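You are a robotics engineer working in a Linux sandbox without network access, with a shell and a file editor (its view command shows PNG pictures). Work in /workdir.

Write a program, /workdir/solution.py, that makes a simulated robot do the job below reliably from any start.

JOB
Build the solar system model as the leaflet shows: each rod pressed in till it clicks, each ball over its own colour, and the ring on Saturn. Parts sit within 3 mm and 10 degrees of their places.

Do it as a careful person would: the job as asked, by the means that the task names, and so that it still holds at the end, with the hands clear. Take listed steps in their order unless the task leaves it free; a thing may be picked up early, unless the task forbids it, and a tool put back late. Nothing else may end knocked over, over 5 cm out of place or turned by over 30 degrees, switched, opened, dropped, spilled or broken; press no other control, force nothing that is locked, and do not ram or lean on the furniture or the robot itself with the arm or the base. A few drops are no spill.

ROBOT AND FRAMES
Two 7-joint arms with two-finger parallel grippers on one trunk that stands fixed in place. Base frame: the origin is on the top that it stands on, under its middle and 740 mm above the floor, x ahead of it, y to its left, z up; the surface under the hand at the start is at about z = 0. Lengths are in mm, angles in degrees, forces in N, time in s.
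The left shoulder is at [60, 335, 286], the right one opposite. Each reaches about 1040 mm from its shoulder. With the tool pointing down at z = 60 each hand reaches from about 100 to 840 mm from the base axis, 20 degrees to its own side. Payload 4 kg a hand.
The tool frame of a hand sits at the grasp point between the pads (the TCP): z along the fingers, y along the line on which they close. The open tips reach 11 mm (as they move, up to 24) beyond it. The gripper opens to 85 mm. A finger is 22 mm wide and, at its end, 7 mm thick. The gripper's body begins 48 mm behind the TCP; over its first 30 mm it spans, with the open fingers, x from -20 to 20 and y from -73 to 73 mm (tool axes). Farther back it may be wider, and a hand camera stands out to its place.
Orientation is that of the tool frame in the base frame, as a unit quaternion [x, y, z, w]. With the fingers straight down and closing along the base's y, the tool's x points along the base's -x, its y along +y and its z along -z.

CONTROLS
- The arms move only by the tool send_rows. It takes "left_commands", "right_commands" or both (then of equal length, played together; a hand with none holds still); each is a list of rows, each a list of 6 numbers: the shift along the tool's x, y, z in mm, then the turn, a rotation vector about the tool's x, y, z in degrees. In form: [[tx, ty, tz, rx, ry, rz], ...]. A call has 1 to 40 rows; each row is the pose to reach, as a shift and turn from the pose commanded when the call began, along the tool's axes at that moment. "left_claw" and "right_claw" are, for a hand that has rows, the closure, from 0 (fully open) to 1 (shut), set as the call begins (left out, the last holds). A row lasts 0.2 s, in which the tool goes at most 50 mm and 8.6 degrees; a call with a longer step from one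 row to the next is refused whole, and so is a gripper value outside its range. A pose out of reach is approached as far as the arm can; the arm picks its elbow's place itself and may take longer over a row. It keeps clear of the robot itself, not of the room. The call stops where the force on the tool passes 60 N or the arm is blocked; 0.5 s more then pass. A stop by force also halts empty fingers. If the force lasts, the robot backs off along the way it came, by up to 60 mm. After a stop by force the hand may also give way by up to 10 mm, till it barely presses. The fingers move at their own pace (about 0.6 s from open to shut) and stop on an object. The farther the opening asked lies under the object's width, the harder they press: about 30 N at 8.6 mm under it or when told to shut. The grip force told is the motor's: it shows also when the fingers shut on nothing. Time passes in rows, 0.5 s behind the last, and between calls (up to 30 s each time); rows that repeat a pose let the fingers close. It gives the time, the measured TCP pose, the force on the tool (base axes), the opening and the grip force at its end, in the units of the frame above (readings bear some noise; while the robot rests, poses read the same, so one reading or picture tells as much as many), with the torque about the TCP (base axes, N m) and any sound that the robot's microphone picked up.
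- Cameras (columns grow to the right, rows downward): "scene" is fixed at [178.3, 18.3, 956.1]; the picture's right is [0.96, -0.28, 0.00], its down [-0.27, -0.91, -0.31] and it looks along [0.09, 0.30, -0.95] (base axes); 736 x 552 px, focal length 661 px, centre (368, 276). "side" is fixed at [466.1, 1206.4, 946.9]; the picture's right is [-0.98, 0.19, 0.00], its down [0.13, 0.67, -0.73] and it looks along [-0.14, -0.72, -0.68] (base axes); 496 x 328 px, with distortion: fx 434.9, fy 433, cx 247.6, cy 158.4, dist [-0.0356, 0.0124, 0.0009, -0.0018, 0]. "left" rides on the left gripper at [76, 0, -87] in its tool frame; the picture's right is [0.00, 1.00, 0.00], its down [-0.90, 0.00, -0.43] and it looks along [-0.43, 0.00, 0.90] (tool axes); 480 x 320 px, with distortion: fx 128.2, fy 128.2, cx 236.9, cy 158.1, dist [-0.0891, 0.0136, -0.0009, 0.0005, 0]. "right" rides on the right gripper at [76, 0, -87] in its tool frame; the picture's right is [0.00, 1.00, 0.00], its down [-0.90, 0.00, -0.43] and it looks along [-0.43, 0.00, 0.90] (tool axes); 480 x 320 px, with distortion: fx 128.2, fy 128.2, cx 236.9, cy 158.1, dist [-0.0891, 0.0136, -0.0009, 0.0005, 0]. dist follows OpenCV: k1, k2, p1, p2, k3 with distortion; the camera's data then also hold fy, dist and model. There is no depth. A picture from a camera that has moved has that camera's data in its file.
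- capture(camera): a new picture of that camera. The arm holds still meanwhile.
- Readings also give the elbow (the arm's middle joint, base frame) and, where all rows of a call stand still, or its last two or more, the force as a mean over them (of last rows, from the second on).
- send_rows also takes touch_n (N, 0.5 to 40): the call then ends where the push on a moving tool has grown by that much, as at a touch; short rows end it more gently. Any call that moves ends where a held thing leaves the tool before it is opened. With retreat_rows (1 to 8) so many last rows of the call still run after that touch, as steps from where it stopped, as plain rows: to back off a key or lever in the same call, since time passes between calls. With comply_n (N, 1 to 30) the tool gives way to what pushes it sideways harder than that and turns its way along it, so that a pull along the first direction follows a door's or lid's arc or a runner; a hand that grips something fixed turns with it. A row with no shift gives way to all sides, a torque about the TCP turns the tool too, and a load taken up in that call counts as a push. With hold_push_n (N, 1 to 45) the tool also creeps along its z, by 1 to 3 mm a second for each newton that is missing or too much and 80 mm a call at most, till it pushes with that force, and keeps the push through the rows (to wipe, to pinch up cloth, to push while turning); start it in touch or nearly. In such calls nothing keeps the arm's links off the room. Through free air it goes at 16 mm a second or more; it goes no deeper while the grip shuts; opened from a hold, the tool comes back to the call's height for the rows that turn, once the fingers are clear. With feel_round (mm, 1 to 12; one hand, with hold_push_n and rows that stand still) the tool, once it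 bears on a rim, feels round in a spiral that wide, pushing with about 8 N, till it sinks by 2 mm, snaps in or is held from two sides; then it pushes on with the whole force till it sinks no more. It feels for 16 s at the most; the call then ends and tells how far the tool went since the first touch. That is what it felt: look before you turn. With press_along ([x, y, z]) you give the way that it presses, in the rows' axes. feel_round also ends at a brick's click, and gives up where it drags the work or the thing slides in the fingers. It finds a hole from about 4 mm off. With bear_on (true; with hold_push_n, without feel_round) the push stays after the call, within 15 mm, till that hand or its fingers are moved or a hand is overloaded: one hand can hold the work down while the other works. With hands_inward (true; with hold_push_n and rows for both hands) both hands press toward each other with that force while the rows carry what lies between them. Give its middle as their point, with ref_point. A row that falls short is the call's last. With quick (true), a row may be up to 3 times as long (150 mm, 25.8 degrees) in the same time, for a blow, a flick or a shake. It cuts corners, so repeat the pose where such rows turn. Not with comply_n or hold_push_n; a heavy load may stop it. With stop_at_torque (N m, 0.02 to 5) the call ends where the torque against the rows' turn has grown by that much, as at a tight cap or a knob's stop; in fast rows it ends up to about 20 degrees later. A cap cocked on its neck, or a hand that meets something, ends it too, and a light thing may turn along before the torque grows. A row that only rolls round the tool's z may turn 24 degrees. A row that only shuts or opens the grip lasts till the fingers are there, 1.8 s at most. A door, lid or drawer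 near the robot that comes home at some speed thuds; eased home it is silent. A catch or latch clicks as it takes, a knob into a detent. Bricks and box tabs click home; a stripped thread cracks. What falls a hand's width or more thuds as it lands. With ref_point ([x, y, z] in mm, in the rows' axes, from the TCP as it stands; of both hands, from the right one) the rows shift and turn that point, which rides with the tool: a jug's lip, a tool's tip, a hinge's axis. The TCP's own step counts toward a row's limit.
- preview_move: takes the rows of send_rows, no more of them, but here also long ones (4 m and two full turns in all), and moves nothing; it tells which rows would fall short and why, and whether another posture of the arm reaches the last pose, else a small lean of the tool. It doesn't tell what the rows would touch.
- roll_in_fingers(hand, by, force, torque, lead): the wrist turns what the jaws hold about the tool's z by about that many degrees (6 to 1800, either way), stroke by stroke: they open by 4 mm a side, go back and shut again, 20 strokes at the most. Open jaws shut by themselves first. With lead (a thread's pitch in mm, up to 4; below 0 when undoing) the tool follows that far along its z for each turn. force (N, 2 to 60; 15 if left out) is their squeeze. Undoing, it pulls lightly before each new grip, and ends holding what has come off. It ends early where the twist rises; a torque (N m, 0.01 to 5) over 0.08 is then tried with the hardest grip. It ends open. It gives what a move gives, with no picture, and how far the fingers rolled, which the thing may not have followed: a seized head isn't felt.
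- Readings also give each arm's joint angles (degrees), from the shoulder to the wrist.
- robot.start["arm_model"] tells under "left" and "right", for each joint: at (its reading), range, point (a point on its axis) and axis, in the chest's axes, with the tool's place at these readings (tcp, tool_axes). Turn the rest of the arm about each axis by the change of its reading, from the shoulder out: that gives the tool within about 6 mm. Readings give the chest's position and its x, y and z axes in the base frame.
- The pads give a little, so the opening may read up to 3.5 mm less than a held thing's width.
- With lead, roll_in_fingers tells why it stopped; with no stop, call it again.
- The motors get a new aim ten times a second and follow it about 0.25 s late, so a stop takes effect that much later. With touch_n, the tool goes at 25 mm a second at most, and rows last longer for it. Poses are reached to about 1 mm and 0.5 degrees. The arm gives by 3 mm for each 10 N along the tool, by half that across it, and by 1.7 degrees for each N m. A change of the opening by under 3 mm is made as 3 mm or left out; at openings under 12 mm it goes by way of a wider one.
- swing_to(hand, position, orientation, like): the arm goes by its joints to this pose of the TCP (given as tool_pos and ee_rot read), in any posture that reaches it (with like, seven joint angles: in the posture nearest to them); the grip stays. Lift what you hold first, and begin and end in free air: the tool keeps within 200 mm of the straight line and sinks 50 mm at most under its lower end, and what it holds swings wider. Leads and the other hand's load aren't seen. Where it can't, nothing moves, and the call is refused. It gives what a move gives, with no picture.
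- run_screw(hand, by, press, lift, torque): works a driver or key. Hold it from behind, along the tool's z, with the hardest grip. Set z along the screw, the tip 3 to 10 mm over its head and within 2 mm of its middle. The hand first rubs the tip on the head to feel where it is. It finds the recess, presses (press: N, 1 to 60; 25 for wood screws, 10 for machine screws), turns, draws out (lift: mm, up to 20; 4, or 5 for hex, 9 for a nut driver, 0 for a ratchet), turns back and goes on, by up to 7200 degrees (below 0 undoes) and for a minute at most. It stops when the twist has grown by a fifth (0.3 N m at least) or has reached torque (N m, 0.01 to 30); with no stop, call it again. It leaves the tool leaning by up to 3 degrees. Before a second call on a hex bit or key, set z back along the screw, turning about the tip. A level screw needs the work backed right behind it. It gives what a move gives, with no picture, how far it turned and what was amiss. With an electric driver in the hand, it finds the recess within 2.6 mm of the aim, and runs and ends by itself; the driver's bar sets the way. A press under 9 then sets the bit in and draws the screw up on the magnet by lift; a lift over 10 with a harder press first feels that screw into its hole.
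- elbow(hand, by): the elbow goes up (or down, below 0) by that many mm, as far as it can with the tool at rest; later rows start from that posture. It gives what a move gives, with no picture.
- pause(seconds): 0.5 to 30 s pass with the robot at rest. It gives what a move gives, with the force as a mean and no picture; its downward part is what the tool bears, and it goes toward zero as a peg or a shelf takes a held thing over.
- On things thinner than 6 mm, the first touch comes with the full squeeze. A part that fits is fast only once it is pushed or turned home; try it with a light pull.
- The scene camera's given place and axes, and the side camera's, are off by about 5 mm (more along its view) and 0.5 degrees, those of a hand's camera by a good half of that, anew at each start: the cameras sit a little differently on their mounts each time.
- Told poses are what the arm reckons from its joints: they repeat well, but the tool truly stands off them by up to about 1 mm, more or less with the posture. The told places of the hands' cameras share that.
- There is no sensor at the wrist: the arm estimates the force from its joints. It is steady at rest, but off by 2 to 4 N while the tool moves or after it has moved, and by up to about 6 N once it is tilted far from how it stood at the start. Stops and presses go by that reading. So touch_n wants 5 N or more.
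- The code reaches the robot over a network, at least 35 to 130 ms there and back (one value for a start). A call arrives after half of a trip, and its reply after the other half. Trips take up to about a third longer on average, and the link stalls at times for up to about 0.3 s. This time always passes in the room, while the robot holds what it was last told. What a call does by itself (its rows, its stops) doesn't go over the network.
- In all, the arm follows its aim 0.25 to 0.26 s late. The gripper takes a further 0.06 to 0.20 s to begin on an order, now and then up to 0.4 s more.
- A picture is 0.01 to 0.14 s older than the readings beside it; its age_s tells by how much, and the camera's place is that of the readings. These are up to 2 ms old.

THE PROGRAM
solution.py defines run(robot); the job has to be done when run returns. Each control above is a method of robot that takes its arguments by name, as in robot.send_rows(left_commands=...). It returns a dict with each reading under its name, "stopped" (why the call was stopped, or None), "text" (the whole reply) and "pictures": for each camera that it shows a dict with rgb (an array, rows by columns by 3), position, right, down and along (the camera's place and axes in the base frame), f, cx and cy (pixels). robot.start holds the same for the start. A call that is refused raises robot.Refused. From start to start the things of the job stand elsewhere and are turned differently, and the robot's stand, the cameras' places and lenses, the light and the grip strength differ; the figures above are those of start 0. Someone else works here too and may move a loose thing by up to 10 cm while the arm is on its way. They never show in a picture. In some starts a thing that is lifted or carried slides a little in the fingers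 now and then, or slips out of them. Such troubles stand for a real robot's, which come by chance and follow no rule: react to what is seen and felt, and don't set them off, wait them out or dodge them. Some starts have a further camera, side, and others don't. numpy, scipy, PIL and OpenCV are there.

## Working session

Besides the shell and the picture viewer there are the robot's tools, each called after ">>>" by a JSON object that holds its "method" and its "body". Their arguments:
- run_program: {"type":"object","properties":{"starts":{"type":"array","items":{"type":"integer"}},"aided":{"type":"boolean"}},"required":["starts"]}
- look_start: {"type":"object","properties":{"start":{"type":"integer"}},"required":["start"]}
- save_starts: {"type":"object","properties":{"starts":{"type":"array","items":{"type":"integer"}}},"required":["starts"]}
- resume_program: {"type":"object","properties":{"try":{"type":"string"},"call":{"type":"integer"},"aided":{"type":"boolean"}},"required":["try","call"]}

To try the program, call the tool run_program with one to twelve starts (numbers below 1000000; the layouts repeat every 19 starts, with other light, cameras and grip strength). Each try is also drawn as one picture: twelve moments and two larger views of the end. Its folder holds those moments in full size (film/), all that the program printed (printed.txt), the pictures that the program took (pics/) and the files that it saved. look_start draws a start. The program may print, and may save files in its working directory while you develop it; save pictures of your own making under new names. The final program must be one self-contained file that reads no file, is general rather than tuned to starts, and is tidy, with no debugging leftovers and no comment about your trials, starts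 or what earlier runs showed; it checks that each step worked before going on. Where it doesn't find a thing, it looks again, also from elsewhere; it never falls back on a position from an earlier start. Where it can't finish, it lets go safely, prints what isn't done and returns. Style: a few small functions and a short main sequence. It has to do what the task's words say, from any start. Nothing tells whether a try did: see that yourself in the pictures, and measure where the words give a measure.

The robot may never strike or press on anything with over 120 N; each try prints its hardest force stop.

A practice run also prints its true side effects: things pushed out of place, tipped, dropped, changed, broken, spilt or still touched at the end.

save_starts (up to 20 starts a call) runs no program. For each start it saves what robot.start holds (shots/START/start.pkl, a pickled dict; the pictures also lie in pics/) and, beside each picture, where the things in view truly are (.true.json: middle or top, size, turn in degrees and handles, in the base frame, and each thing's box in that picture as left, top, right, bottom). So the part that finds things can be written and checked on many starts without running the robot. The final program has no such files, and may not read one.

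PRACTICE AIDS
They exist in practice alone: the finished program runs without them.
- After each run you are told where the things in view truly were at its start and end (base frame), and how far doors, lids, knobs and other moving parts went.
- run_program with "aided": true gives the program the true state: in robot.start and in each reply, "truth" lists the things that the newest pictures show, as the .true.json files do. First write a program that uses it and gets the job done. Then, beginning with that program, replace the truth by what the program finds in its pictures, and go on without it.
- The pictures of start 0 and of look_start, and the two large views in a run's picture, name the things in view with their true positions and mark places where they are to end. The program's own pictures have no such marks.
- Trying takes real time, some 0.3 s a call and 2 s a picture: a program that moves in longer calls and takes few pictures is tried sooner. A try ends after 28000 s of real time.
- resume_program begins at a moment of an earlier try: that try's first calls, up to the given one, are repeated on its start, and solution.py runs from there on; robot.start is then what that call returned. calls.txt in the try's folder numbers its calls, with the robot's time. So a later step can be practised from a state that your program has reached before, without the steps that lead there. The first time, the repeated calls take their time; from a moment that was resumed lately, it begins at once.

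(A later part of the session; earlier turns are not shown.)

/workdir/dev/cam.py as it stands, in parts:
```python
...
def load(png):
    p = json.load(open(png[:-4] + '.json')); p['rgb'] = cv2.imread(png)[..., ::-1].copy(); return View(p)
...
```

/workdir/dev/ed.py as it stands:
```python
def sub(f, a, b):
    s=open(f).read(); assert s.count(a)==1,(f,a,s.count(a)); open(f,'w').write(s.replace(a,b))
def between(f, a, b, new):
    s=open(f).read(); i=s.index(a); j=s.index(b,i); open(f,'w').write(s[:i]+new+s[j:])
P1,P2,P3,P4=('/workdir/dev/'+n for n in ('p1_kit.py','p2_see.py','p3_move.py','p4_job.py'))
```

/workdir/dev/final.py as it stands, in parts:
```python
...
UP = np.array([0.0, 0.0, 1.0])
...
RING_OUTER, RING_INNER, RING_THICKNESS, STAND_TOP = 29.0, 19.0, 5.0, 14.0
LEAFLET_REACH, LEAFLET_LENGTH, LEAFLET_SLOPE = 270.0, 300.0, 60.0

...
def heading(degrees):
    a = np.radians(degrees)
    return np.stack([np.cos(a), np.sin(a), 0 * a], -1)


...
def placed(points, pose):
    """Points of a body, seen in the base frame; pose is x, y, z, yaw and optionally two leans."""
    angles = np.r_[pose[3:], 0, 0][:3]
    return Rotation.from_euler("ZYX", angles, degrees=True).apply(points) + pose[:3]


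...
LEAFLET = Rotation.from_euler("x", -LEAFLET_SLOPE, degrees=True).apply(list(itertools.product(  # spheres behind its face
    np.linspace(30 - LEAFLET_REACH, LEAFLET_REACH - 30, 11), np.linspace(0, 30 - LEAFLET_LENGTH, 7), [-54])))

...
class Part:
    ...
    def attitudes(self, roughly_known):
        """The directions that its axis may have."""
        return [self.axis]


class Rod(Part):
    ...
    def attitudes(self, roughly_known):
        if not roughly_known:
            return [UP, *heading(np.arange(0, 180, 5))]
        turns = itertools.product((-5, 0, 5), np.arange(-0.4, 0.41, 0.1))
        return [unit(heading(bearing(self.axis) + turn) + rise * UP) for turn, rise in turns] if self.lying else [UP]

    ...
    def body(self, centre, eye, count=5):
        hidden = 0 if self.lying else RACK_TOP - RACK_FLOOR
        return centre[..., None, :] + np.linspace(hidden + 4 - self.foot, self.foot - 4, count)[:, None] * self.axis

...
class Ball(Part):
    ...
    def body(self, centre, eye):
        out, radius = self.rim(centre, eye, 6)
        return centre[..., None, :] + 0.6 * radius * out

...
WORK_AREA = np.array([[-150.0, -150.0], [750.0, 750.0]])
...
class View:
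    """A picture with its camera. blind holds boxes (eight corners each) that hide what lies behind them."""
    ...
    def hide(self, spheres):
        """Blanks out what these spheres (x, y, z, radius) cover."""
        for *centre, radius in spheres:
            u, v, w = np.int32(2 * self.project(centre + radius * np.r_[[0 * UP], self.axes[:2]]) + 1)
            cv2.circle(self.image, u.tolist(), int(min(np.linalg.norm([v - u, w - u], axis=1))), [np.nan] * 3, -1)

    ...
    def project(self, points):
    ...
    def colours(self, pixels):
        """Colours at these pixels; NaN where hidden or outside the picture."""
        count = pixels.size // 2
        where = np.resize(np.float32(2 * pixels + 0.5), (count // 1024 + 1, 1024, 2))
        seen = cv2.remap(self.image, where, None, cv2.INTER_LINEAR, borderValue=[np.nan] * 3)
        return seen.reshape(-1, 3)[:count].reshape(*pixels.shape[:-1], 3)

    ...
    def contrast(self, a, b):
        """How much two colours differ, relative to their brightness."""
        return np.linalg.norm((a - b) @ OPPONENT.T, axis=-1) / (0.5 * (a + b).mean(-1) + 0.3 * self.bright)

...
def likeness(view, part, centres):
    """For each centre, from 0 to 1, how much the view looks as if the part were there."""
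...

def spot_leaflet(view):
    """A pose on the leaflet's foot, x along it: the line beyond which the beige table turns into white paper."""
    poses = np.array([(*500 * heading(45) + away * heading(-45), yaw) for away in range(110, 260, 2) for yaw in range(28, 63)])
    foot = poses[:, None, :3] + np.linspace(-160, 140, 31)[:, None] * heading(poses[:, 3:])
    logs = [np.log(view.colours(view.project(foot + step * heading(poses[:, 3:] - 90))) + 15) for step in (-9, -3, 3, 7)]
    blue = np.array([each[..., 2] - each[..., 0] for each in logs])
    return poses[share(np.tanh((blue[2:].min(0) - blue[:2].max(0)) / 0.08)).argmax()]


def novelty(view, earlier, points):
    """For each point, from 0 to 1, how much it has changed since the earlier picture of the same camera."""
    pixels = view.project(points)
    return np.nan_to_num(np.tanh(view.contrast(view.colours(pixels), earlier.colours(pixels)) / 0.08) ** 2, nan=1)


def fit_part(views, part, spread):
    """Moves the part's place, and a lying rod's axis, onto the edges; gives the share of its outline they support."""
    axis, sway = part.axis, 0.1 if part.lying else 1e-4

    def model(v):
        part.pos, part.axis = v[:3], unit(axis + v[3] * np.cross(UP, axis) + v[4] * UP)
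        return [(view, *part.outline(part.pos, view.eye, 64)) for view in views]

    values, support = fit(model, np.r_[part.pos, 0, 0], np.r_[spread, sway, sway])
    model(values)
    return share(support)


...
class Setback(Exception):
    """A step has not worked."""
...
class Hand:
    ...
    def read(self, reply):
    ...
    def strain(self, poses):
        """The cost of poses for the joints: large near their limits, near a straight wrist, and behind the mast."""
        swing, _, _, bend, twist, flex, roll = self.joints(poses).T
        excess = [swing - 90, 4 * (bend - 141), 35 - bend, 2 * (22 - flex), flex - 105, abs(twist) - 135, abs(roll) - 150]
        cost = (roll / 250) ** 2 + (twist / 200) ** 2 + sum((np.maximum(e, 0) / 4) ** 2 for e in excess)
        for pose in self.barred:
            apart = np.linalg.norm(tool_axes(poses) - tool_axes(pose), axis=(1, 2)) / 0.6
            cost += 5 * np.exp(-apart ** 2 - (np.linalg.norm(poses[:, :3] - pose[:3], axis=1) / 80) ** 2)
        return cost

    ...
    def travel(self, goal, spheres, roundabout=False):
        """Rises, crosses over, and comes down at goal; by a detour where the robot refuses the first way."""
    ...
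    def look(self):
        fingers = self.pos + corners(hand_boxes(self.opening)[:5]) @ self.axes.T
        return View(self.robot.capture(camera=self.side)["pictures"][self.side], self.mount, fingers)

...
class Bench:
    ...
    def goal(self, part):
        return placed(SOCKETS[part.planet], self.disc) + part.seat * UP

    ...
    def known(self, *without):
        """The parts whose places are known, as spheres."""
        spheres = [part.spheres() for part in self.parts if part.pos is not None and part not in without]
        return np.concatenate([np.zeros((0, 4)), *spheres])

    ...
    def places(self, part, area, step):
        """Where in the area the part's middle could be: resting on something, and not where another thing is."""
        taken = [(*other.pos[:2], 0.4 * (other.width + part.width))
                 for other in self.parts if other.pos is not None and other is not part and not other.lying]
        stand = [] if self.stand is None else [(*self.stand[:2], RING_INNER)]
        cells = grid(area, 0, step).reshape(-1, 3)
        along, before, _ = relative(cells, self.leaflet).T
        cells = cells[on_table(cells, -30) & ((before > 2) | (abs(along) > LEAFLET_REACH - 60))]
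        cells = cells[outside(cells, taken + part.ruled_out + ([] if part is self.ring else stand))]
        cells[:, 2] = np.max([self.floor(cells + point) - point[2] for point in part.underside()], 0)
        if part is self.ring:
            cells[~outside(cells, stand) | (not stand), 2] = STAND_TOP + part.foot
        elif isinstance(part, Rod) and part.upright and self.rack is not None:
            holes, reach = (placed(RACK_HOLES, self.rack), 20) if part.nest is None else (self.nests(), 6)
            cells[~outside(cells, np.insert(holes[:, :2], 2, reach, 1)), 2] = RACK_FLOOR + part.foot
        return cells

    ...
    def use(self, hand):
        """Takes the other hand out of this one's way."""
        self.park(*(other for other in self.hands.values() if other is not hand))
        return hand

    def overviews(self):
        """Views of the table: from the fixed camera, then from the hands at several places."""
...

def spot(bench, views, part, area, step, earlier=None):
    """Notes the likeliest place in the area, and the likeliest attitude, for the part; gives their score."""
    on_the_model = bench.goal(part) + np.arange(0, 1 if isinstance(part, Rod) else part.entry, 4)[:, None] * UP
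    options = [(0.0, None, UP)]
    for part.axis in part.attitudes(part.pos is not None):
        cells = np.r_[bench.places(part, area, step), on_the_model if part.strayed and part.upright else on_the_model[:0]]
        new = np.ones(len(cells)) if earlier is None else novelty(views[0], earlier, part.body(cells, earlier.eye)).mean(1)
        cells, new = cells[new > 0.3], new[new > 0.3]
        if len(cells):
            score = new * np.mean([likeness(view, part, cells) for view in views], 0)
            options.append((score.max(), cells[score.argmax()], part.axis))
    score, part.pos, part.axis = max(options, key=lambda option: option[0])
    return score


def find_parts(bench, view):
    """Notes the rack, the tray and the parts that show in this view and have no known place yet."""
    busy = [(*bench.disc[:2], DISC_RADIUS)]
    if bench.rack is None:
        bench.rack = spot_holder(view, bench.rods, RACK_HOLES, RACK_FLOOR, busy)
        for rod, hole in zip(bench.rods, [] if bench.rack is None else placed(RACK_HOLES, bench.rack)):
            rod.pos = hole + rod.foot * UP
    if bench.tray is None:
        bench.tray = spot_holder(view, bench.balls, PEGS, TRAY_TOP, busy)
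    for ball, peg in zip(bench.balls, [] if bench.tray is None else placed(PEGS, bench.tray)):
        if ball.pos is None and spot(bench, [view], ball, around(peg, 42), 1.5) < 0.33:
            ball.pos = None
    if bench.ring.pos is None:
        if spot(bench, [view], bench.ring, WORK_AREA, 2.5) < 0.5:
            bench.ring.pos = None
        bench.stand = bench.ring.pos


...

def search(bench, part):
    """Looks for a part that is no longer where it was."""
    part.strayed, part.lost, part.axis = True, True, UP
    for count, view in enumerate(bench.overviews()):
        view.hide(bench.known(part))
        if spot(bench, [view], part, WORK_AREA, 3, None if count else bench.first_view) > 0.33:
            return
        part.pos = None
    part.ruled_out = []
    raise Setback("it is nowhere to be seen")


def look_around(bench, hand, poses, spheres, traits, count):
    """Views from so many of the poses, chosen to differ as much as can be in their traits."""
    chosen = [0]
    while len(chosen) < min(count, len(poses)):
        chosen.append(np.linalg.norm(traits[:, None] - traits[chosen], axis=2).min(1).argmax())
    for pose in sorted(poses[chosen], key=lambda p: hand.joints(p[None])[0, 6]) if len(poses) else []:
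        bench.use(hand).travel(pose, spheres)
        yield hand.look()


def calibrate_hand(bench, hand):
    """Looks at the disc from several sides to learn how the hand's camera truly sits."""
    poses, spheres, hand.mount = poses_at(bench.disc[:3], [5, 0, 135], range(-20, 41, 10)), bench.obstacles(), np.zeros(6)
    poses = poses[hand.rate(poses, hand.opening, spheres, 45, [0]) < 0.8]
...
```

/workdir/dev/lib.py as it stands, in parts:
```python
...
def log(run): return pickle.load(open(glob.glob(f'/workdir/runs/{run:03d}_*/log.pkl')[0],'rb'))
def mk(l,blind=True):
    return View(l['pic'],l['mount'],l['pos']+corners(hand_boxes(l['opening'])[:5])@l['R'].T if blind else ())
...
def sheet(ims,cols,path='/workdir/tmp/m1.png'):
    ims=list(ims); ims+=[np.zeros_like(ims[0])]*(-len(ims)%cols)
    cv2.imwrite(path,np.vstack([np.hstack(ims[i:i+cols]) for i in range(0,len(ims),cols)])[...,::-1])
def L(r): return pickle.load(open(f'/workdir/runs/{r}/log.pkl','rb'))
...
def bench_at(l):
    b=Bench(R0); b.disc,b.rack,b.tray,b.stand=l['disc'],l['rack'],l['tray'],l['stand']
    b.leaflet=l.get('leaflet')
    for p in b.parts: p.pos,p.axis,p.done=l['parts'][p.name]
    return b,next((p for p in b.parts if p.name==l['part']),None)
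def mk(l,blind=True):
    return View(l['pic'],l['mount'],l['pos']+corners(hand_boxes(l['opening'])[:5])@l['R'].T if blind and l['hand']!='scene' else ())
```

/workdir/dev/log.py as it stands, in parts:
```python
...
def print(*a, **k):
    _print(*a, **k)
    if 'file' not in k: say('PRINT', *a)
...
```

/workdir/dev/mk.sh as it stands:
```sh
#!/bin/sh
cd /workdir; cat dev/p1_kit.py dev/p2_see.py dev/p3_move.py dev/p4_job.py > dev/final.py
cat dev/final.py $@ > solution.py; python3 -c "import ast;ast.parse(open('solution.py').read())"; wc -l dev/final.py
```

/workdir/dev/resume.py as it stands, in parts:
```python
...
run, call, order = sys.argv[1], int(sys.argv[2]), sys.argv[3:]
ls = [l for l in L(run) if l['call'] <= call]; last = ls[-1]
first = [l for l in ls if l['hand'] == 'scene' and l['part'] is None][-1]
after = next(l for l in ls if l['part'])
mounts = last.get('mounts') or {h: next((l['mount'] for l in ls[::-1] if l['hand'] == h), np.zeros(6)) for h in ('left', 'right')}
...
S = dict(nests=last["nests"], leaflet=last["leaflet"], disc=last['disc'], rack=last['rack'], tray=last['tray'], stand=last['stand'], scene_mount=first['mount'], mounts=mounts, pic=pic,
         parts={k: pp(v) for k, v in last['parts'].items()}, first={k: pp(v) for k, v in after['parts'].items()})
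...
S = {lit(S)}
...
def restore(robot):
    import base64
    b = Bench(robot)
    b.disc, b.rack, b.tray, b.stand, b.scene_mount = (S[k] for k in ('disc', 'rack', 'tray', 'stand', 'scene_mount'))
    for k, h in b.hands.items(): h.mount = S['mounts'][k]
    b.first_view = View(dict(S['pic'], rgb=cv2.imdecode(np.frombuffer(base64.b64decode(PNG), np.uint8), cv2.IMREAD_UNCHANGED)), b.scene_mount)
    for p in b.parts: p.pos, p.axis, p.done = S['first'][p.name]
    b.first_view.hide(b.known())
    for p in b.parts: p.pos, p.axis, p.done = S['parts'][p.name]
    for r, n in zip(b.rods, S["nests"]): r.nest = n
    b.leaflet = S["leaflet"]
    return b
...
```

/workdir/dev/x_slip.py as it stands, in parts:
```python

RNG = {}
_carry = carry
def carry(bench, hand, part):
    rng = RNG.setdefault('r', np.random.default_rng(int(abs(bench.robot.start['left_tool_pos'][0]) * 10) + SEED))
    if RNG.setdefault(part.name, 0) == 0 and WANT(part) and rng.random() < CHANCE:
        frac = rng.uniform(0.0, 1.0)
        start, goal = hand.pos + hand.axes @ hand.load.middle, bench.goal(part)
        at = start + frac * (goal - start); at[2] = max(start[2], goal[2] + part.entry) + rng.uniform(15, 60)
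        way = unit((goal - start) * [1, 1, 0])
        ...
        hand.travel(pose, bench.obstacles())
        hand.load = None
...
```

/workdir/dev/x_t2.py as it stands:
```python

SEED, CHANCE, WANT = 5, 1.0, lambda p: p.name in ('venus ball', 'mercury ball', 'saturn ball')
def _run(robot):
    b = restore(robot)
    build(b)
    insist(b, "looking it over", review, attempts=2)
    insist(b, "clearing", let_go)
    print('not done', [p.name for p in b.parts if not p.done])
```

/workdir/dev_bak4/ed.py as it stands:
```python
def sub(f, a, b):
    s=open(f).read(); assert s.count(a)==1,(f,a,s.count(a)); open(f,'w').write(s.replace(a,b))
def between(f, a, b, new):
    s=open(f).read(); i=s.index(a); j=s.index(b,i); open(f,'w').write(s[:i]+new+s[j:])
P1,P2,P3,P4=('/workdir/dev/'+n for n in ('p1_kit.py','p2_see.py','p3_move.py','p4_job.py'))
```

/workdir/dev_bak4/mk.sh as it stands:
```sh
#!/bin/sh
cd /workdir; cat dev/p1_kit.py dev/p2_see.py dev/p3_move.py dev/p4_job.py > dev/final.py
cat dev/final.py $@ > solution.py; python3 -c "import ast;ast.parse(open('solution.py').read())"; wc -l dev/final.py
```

View /workdir/tmp/m1.png

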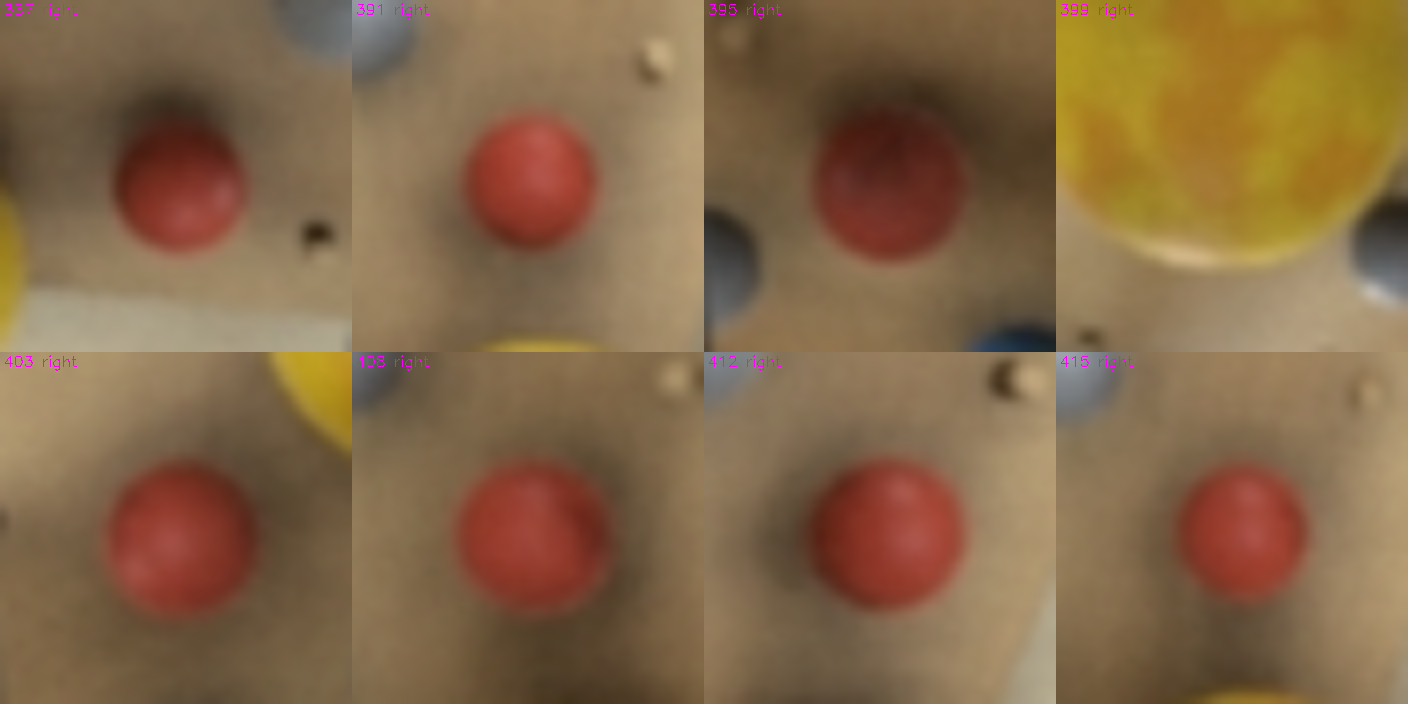

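```bash
cd /workdir && cat > tmp/e.py <<'E'
exec(open('dev/ed.py').read())
between(P2,"def spot_leaflet(view):","def novelty(",'''def spot_leaflet(view):
    """The middle of the leaflet's foot, x along it: the line beyond which the beige table turns into white paper."""
    def best(poses, reach):
        foot = poses[:, None, :3] + np.linspace(-reach, reach, 43)[:, None] * heading(poses[:, 3:])
        logs = np.log([view.colours(view.project(foot + step * heading(poses[:, 3:] - 90))) + 15 for step in (-9, -3, 3, 7)])
        blue = logs[..., 2] - logs[..., 0]
        return poses[np.nansum(np.tanh((blue[2:].min(0) - blue[:2].max(0)) / 0.08) - 0.3, 1).argmax()]

    lines = itertools.product(range(110, 260, 2), range(28, 63))
    line = best(np.array([(*490 * heading(45) + away * heading(-45), yaw) for away, yaw in lines]), 150)
    return best(line + np.outer(np.arange(-80, 81, 4), np.r_[heading(line[3]), 0]), LEAFLET_REACH)


''')
sub(P1,"LEAFLET_REACH, LEAFLET_LENGTH, LEAFLET_SLOPE = 270.0,","LEAFLET_REACH, LEAFLET_LENGTH, LEAFLET_SLOPE = 210.0,")
E
python3 tmp/e.py; cat > tmp/v.py <<'E'
exec(open('/workdir/dev/lib.py').read())
ims=[]
for i in range(19):
    s=pickle.load(open(f'shots/{i}/start.pkl','rb')); v=View(s['pictures']['scene']); t0=time.time(); p=spot_leaflet(v)
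    print(i,p,'along',round((p[0]+p[1])*.707),'away',round((p[0]-p[1])*.707),f'{time.time()-t0:.1f}s')
    im=np.array(s['pictures']['scene']['rgb'])[...,:3].copy()
    c=Rotation.from_euler('x',-60,degrees=True).apply([[-210,0,0],[210,0,0],[210,-300,0],[-210,-300,0]])
    cv2.polylines(im,[np.int32(v.project(placed(c,p)))],True,(255,0,0),1)
    ims.append(cv2.resize(im,(368,276),interpolation=cv2.INTER_AREA))
sheet(ims,5)
E
python3 tmp/v.py
```

```text
0 [526.5 211.7   0.   44. ] along 522 away 223 0.1s
1 [480.7 200.9   0.   44. ] along 482 away 198 0.1s
2 [474.4 258.1   0.   43. ] along 518 away 153 0.1s
3 [438.5 147.1   0.   42. ] along 414 away 206 0.1s
4 [439.4 146.1   0.   46. ] along 414 away 207 0.1s
5 [457.6 258.    0.   48. ] along 506 away 141 0.1s
6 [482.2 210.7   0.   50. ] along 490 away 192 0.1s
7 [527.8 243.8   0.   38. ] along 546 away 201 0.1s
8 [433.8 181.    0.   54. ] along 435 away 179 0.1s
9 [434.6 145.5   0.   41. ] along 410 away 204 0.1s
10 [496.4 202.2   0.   45. ] along 494 away 208 0.1s
11 [448.3 182.7   0.   50. ] along 446 away 188 0.1s
12 [529.2 237.1   0.   40. ] along 542 away 207 0.1s
13 [526.  245.8   0.   51. ] along 546 away 198 0.1s
14 [531.7 223.4   0.   45. ] along 534 away 218 0.1s
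15 [496.6 230.2   0.   49. ] along 514 away 188 0.1s
16 [432.7 152.7   0.   45. ] along 414 away 198 0.1s
17 [528.4 260.1   0.   52. ] along 557 away 190 0.1s
18 [521.8 272.9   0.   45. ] along 562 away 176 0.1s
```

View /workdir/tmp/m1.png

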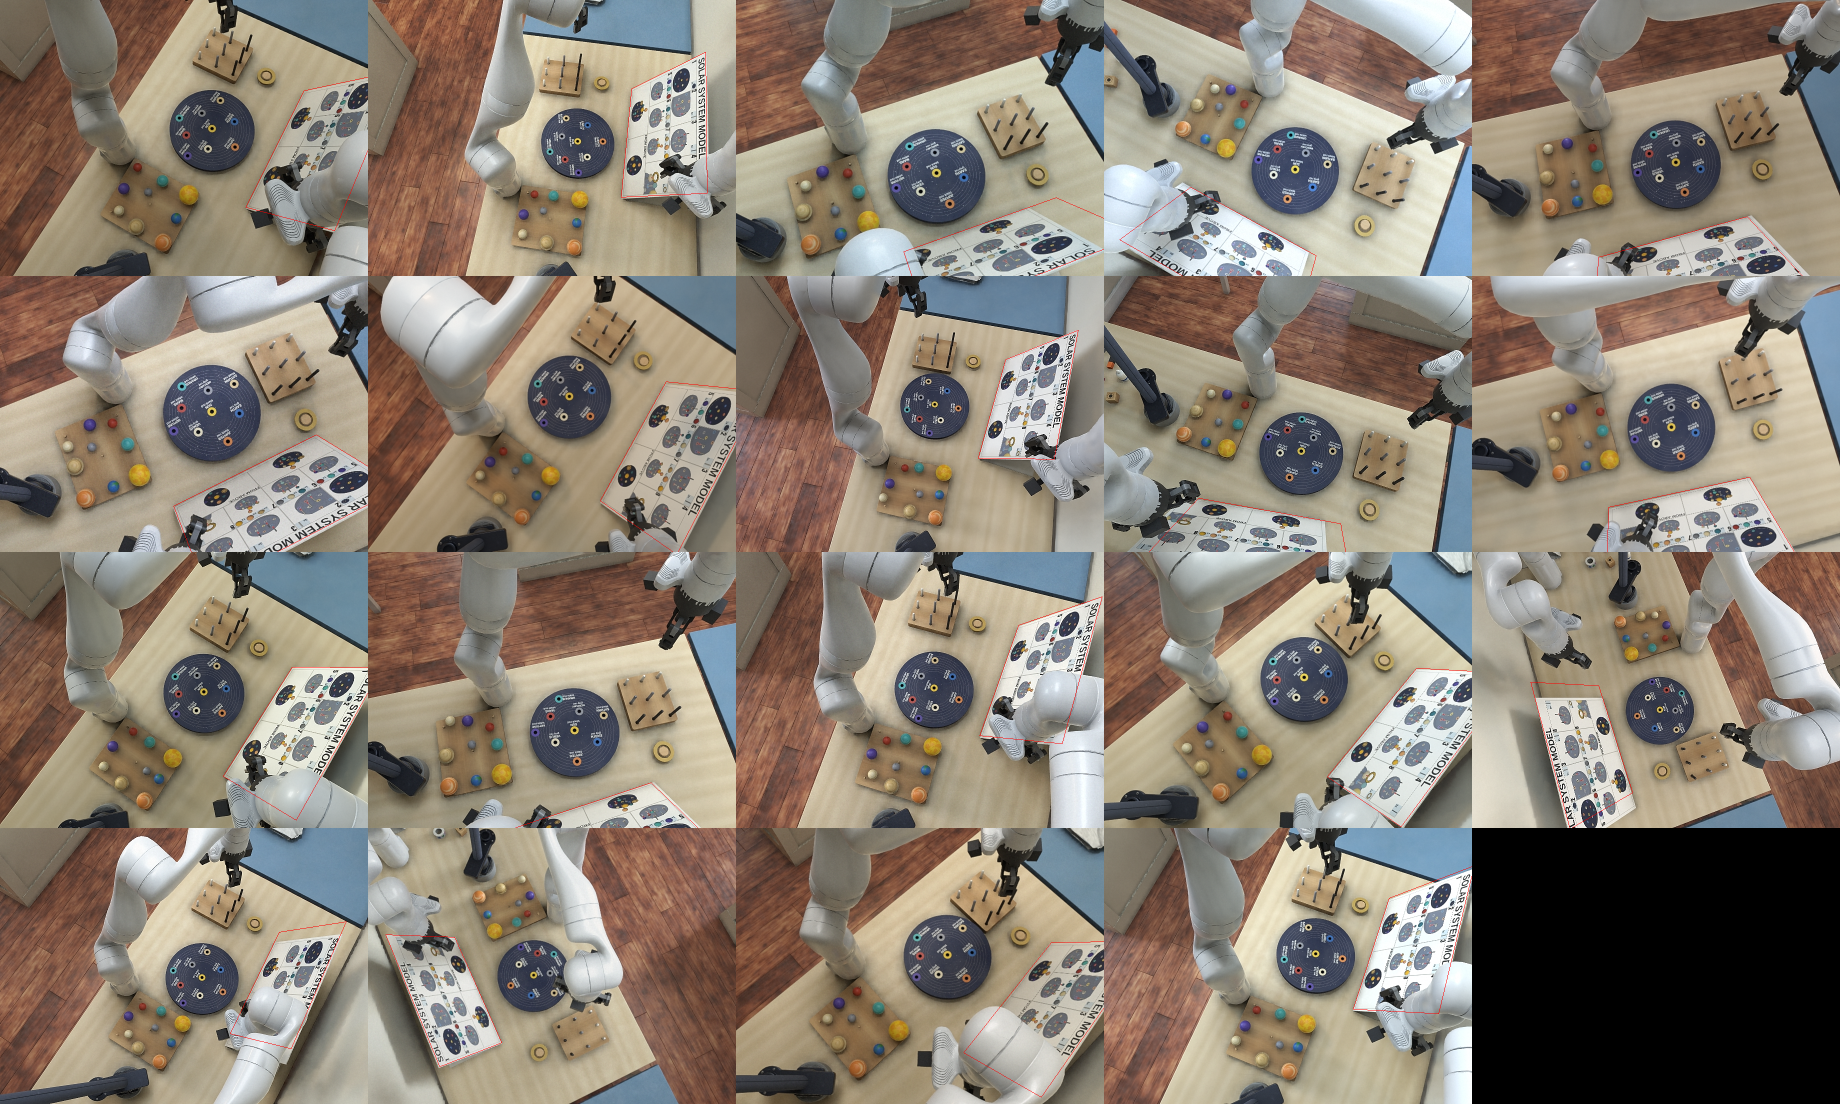

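```bash
cd /workdir && cat > tmp/v.py <<'E'
exec(open('/workdir/dev/lib.py').read())
for f in sorted(glob.glob('runs/0[12]*/log.pkl')):
    try: ls=pickle.load(open(f,'rb'))
    except Exception as e: continue
    sc=[l for l in ls if l['hand']=='scene' and l['part'] is None]
    if not sc or int(f[5:8])<15: continue
    v=mk(sc[-1]); p=spot_leaflet(v); s=np.arange(-320,321,8.)
    foot=p[:3]+s[:,None]*heading(p[3])
    logs=np.log([v.colours(v.project(foot+step*heading(p[3]-90)))+15 for step in (-9,-3,3,7)]); blue=logs[...,2]-logs[...,0]
    t=np.tanh((blue[2:].min(0)-blue[:2].max(0))/0.08)
    print(f[5:16].ljust(12),round((p[0]+p[1])*.707),''.join(' ' if np.isnan(x) else '#' if x>.6 else '+' if x>.3 else '.' for x in t))
E
python3 tmp/v.py
```

```text
025_start13  558 ..............#####################################################..............
025_start14  562 ..........+..+.+############################################+#+++..+..........   
025_start17  557 ..............#####################################################..............
025_start18  562 ..............#####################################################..............
```

```bash
cd /workdir && cat > tmp/e.py <<'E'
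exec(open('dev/ed.py').read())
sub(P2,"np.arange(-80, 81, 4)","np.arange(-120, 121, 4)")
sub(P4,"abs(along) > LEAFLET_REACH - 60","abs(along) > LEAFLET_REACH - 10")
sub(P1,"np.linspace(30 - LEAFLET_REACH, LEAFLET_REACH - 30, 11)","np.linspace(35 - LEAFLET_REACH, LEAFLET_REACH - 35, 9)")
between(P2,"def novelty(","def fit_part(",'''def novelty(view, earlier, points):
    """For each point, from 0 to 1, how much it has changed since the earlier picture of the same camera."""
    now, then = (each.colours(view.project(points)) for each in (view, earlier))
    return np.where(np.isnan(now[..., 0]), 0.5, np.nan_to_num(np.tanh(view.contrast(now, then) / 0.08) ** 2, nan=1))


''')
between(P4,"def spot(bench","def find_parts(",'''def spot(bench, views, part, area, step, odds=lambda cells: np.ones(len(cells))):
    """Notes the likeliest place in the area, and the likeliest attitude, for the part; gives their score."""
    on_the_model = bench.goal(part) + np.arange(0, 1 if isinstance(part, Rod) else part.entry, 4)[:, None] * UP
    options = [(0.0, None, UP)]
    for part.axis in part.attitudes(part.pos is not None):
        cells = np.r_[bench.places(part, area, step), on_the_model if part.strayed and part.upright else on_the_model[:0]]
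        weight = odds(cells)
        cells, weight = cells[weight > 0.3], weight[weight > 0.3]
        if len(cells):
            score = weight * np.mean([likeness(view, part, cells) for view in views], 0)
            options.append((score.max(), cells[score.argmax()], part.axis))
    score, part.pos, part.axis = max(options, key=lambda option: option[0])
    return score


''')
between(P4,"def search(bench","def look_around(",'''def search(bench, part):
    """Looks for a part that is no longer where it was, above all where the fixed camera's picture has changed."""
    def odds(cells):
        change = novelty(views[0], bench.first_view, part.body(cells, views[0].eye)).mean(1)
        return change if len(views) == 1 else np.maximum(change, 0.55)

    part.strayed, part.lost, part.axis, views = True, True, UP, []
    for view in bench.overviews():
        view.hide(bench.known(part))
        views.append(view)
        if spot(bench, [view], part, WORK_AREA, 3, odds) > 0.33:
            return
        part.pos = None
    part.ruled_out = []
    raise Setback("it is nowhere to be seen")


''')
sub(P4,'''        bench.use(hand).travel(pose, spheres)
        yield hand.look()
''','''        try:
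            bench.use(hand).travel(pose, spheres)
            yield hand.look()
        except Setback:
            if hand.stopped:
                raise
''')
sub(P3,"excess = [swing - 90,","excess = [abs(swing) - 90,")
E
python3 tmp/e.py; sed -n '466,474p' runs/026_start14/calls.txt; wc -l runs/026_start14/calls.txt; grep -n "^8[45][0-9] " runs/026_start14/calls.txt | tail -12; python3 - <<'E'
exec(open('/workdir/dev/lib.py').read())
l0=L('025_start14'); first=[l for l in l0 if l['hand']=='scene' and l['part'] is None][-1]
ls=L('026_start14')
l=[l for l in ls if l['call']==472][0]; h=[l for l in ls if l['call']==474][0]
for views in ([mk(l)],[mk(l),mk(h)]):
  b,p=bench_at(l); b.first_view=mk(first); b.leaflet=spot_leaflet(b.first_view); p.pos=None
  b.overviews=lambda:iter(views)
  _s=spot
  def spot(*a):
      r=_s(*a); print(' ',round(r,2),a[2].pos); return 0
  try: search(b,p)
  except Setback: pass
  spot=_s
E
```

```text
466 783.7 s send_rows
467 785.7 s send_rows
468 786.5 s send_rows
469 787.3 s send_rows
470 789.4 s send_rows
471 790.2 s send_rows
472 791.3 s send_rows
473 793.2 s send_rows
474 794.1 s send_rows
1003 runs/026_start14/calls.txt
848:848 1570.3 s send_rows
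849:849 1572.0 s send_rows
850:850 1576.7 s swing_to
851:851 1576.8 s capture
852:852 1577.0 s capture
853:853 1579.5 s swing_to
854:854 1579.6 s capture
855:855 1582.5 s swing_to
856:856 1588.7 s swing_to
857:857 1593.0 s swing_to
858:858 1598.9 s swing_to
859:859 1599.0 s capture
  0.55 [387.  45.  17.]
  0.55 [387.  45.  17.]
  0.47 [387.  42.  17.]
```

```bash
cd /workdir && python3 - <<'E'
s=open('dev/resume.py').read()
s=s.replace("ls = [l for l in L(run) if l['call'] <= call]; last = ls[-1]","ls = [l for l in L(run) if l['call'] <= call]\nfor r, c in zip(order[::2], order[1::2]): ls += [l for l in L(r) if l['call'] <= int(c)]\nlast = ls[-1]")
s=s.replace('b.leaflet = S["leaflet"]','')
s=s.replace("    for p in b.parts: p.pos, p.axis, p.done = S['first'][p.name]","    b.leaflet = spot_leaflet(b.first_view)\n    for p in b.parts: p.pos, p.axis, p.done = S['first'][p.name]")
open('dev/resume.py','w').write(s)
E
python3 dev/resume.py 025_start14 380 026_start14 472 | cut -c500-1200; sed -i "s/lambda p: p.name in .*/lambda p: p.name in ('jupiter ball', 'sun ball', 'ring')/" dev/x_t2.py; sh dev/mk.sh dev/log.py dev/x_slip.py dev/x_res.py dev/x_t2.py
```

```text
.0, 64.0], True), 'uranus ball': ([273.0, 379.0, 64.0], True), 'mars ball': ([286.0, 322.0, 64.0], True), 'earth ball': ([437.0, 344.0, 86.0], True), 'venus ball': ([343.0, 270.0, 86.0], True), 'mercury ball': ([343.0, 385.0, 86.0], True), 'saturn ball': (None, False), 'jupiter ball': ([118.0, 39.0, 34.0], False), 'sun ball': ([220.0, 141.0, 38.0], False), 'ring': ([562.0, 435.0, 16.0], False)}
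1348 dev/final.py
```

>>> {"method": "resume_program", "body": {"try": "026_start14", "call": 850, "aided": true}}

```text
start 14: the program ran to its end; ended at 2898 s after 720 calls; force stops 1, the hardest at 64 N; side effects: none; picture: runs/027_start14/film.png
truly, at the start (base frame, mm): orbit disc middle [365.0, 332.0, 12.0], turned -135.0 degrees; sun ball middle [217.0, 139.0, 39.0], turned -135.0 degrees; mercury ball middle [122.0, 152.0, 23.0], turned -119.0 degrees; venus ball middle [25.0, 147.0, 25.0], turned -146.0 degrees; earth ball middle [166.0, 88.0, 26.0], turned -135.0 degrees; mars ball middle [97.0, 228.0, 24.0], turned -147.0 degrees; jupiter ball middle [115.0, 37.0, 35.0], turned -135.0 degrees; saturn ball middle [55.0, 98.0, 30.0], turned -135.0 degrees; uranus ball middle [157.0, 199.0, 28.0], turned -135.0 degrees; neptune ball middle [46.0, 209.0, 28.0], turned -135.0 degrees; planet ring middle [562.0, 435.0, 17.0], turned 135.0 degrees; long rod middle [460.0, 467.0, 57.0], turned 135.0 degrees; medium rod middle [417.0, 509.0, 46.0], turned 135.0 degrees; medium rod middle [453.0, 544.0, 46.0], turned 135.0 degrees; medium rod middle [488.0, 580.0, 46.0], turned 135.0 degrees; short rod middle [375.0, 552.0, 35.0], turned 135.0 degrees
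truly, at the end (base frame, mm): orbit disc middle [365.0, 332.0, 12.0], turned -135.0 degrees; sun ball middle [366.0, 332.0, 118.0], turned 33.0 degrees; mercury ball middle [343.0, 386.0, 87.0], turned -67.0 degrees; venus ball middle [343.0, 271.0, 86.0], turned -136.0 degrees; earth ball middle [436.0, 345.0, 86.0], turned 75.0 degrees; mars ball middle [286.0, 322.0, 64.0], turned -25.0 degrees; jupiter ball middle [423.0, 266.0, 114.0], turned 161.0 degrees; saturn ball middle [406.0, 419.0, 108.0], turned 154.0 degrees; uranus ball middle [273.0, 380.0, 64.0], turned 143.0 degrees; neptune ball middle [281.0, 258.0, 64.0], turned -112.0 degrees; planet ring middle [406.0, 419.0, 108.0], turned 136.0 degrees; long rod middle [406.0, 419.0, 60.0], turned 135.0 degrees; medium rod middle [436.0, 345.0, 49.0], turned 135.0 degrees; medium rod middle [343.0, 271.0, 49.0], turned 113.0 degrees; medium rod middle [343.0, 386.0, 49.0], turned 173.0 degrees; long rod middle [423.0, 266.0, 60.0], turned 105.0 degrees
saturn ball: the left hand did not get there (it found no way there; nothing moved)
jupiter ball: practice drop
sun ball: practice drop
sun ball: the left hand did not get there (it found no way there; nothing moved)
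sun ball: it does not go in
ring: practice drop
ring: the left hand did not get there (stopped in row 4 (left hand): the force on the tool passed its limit at 64 N (the readings are from after the stop); the commanded pose is now the measured one)
ring: it is not where it was thought to be
ring: the fingers met something on the way down
ring: it slipped out of the fingers
not done []
end 1219 s real, cpu 63
```

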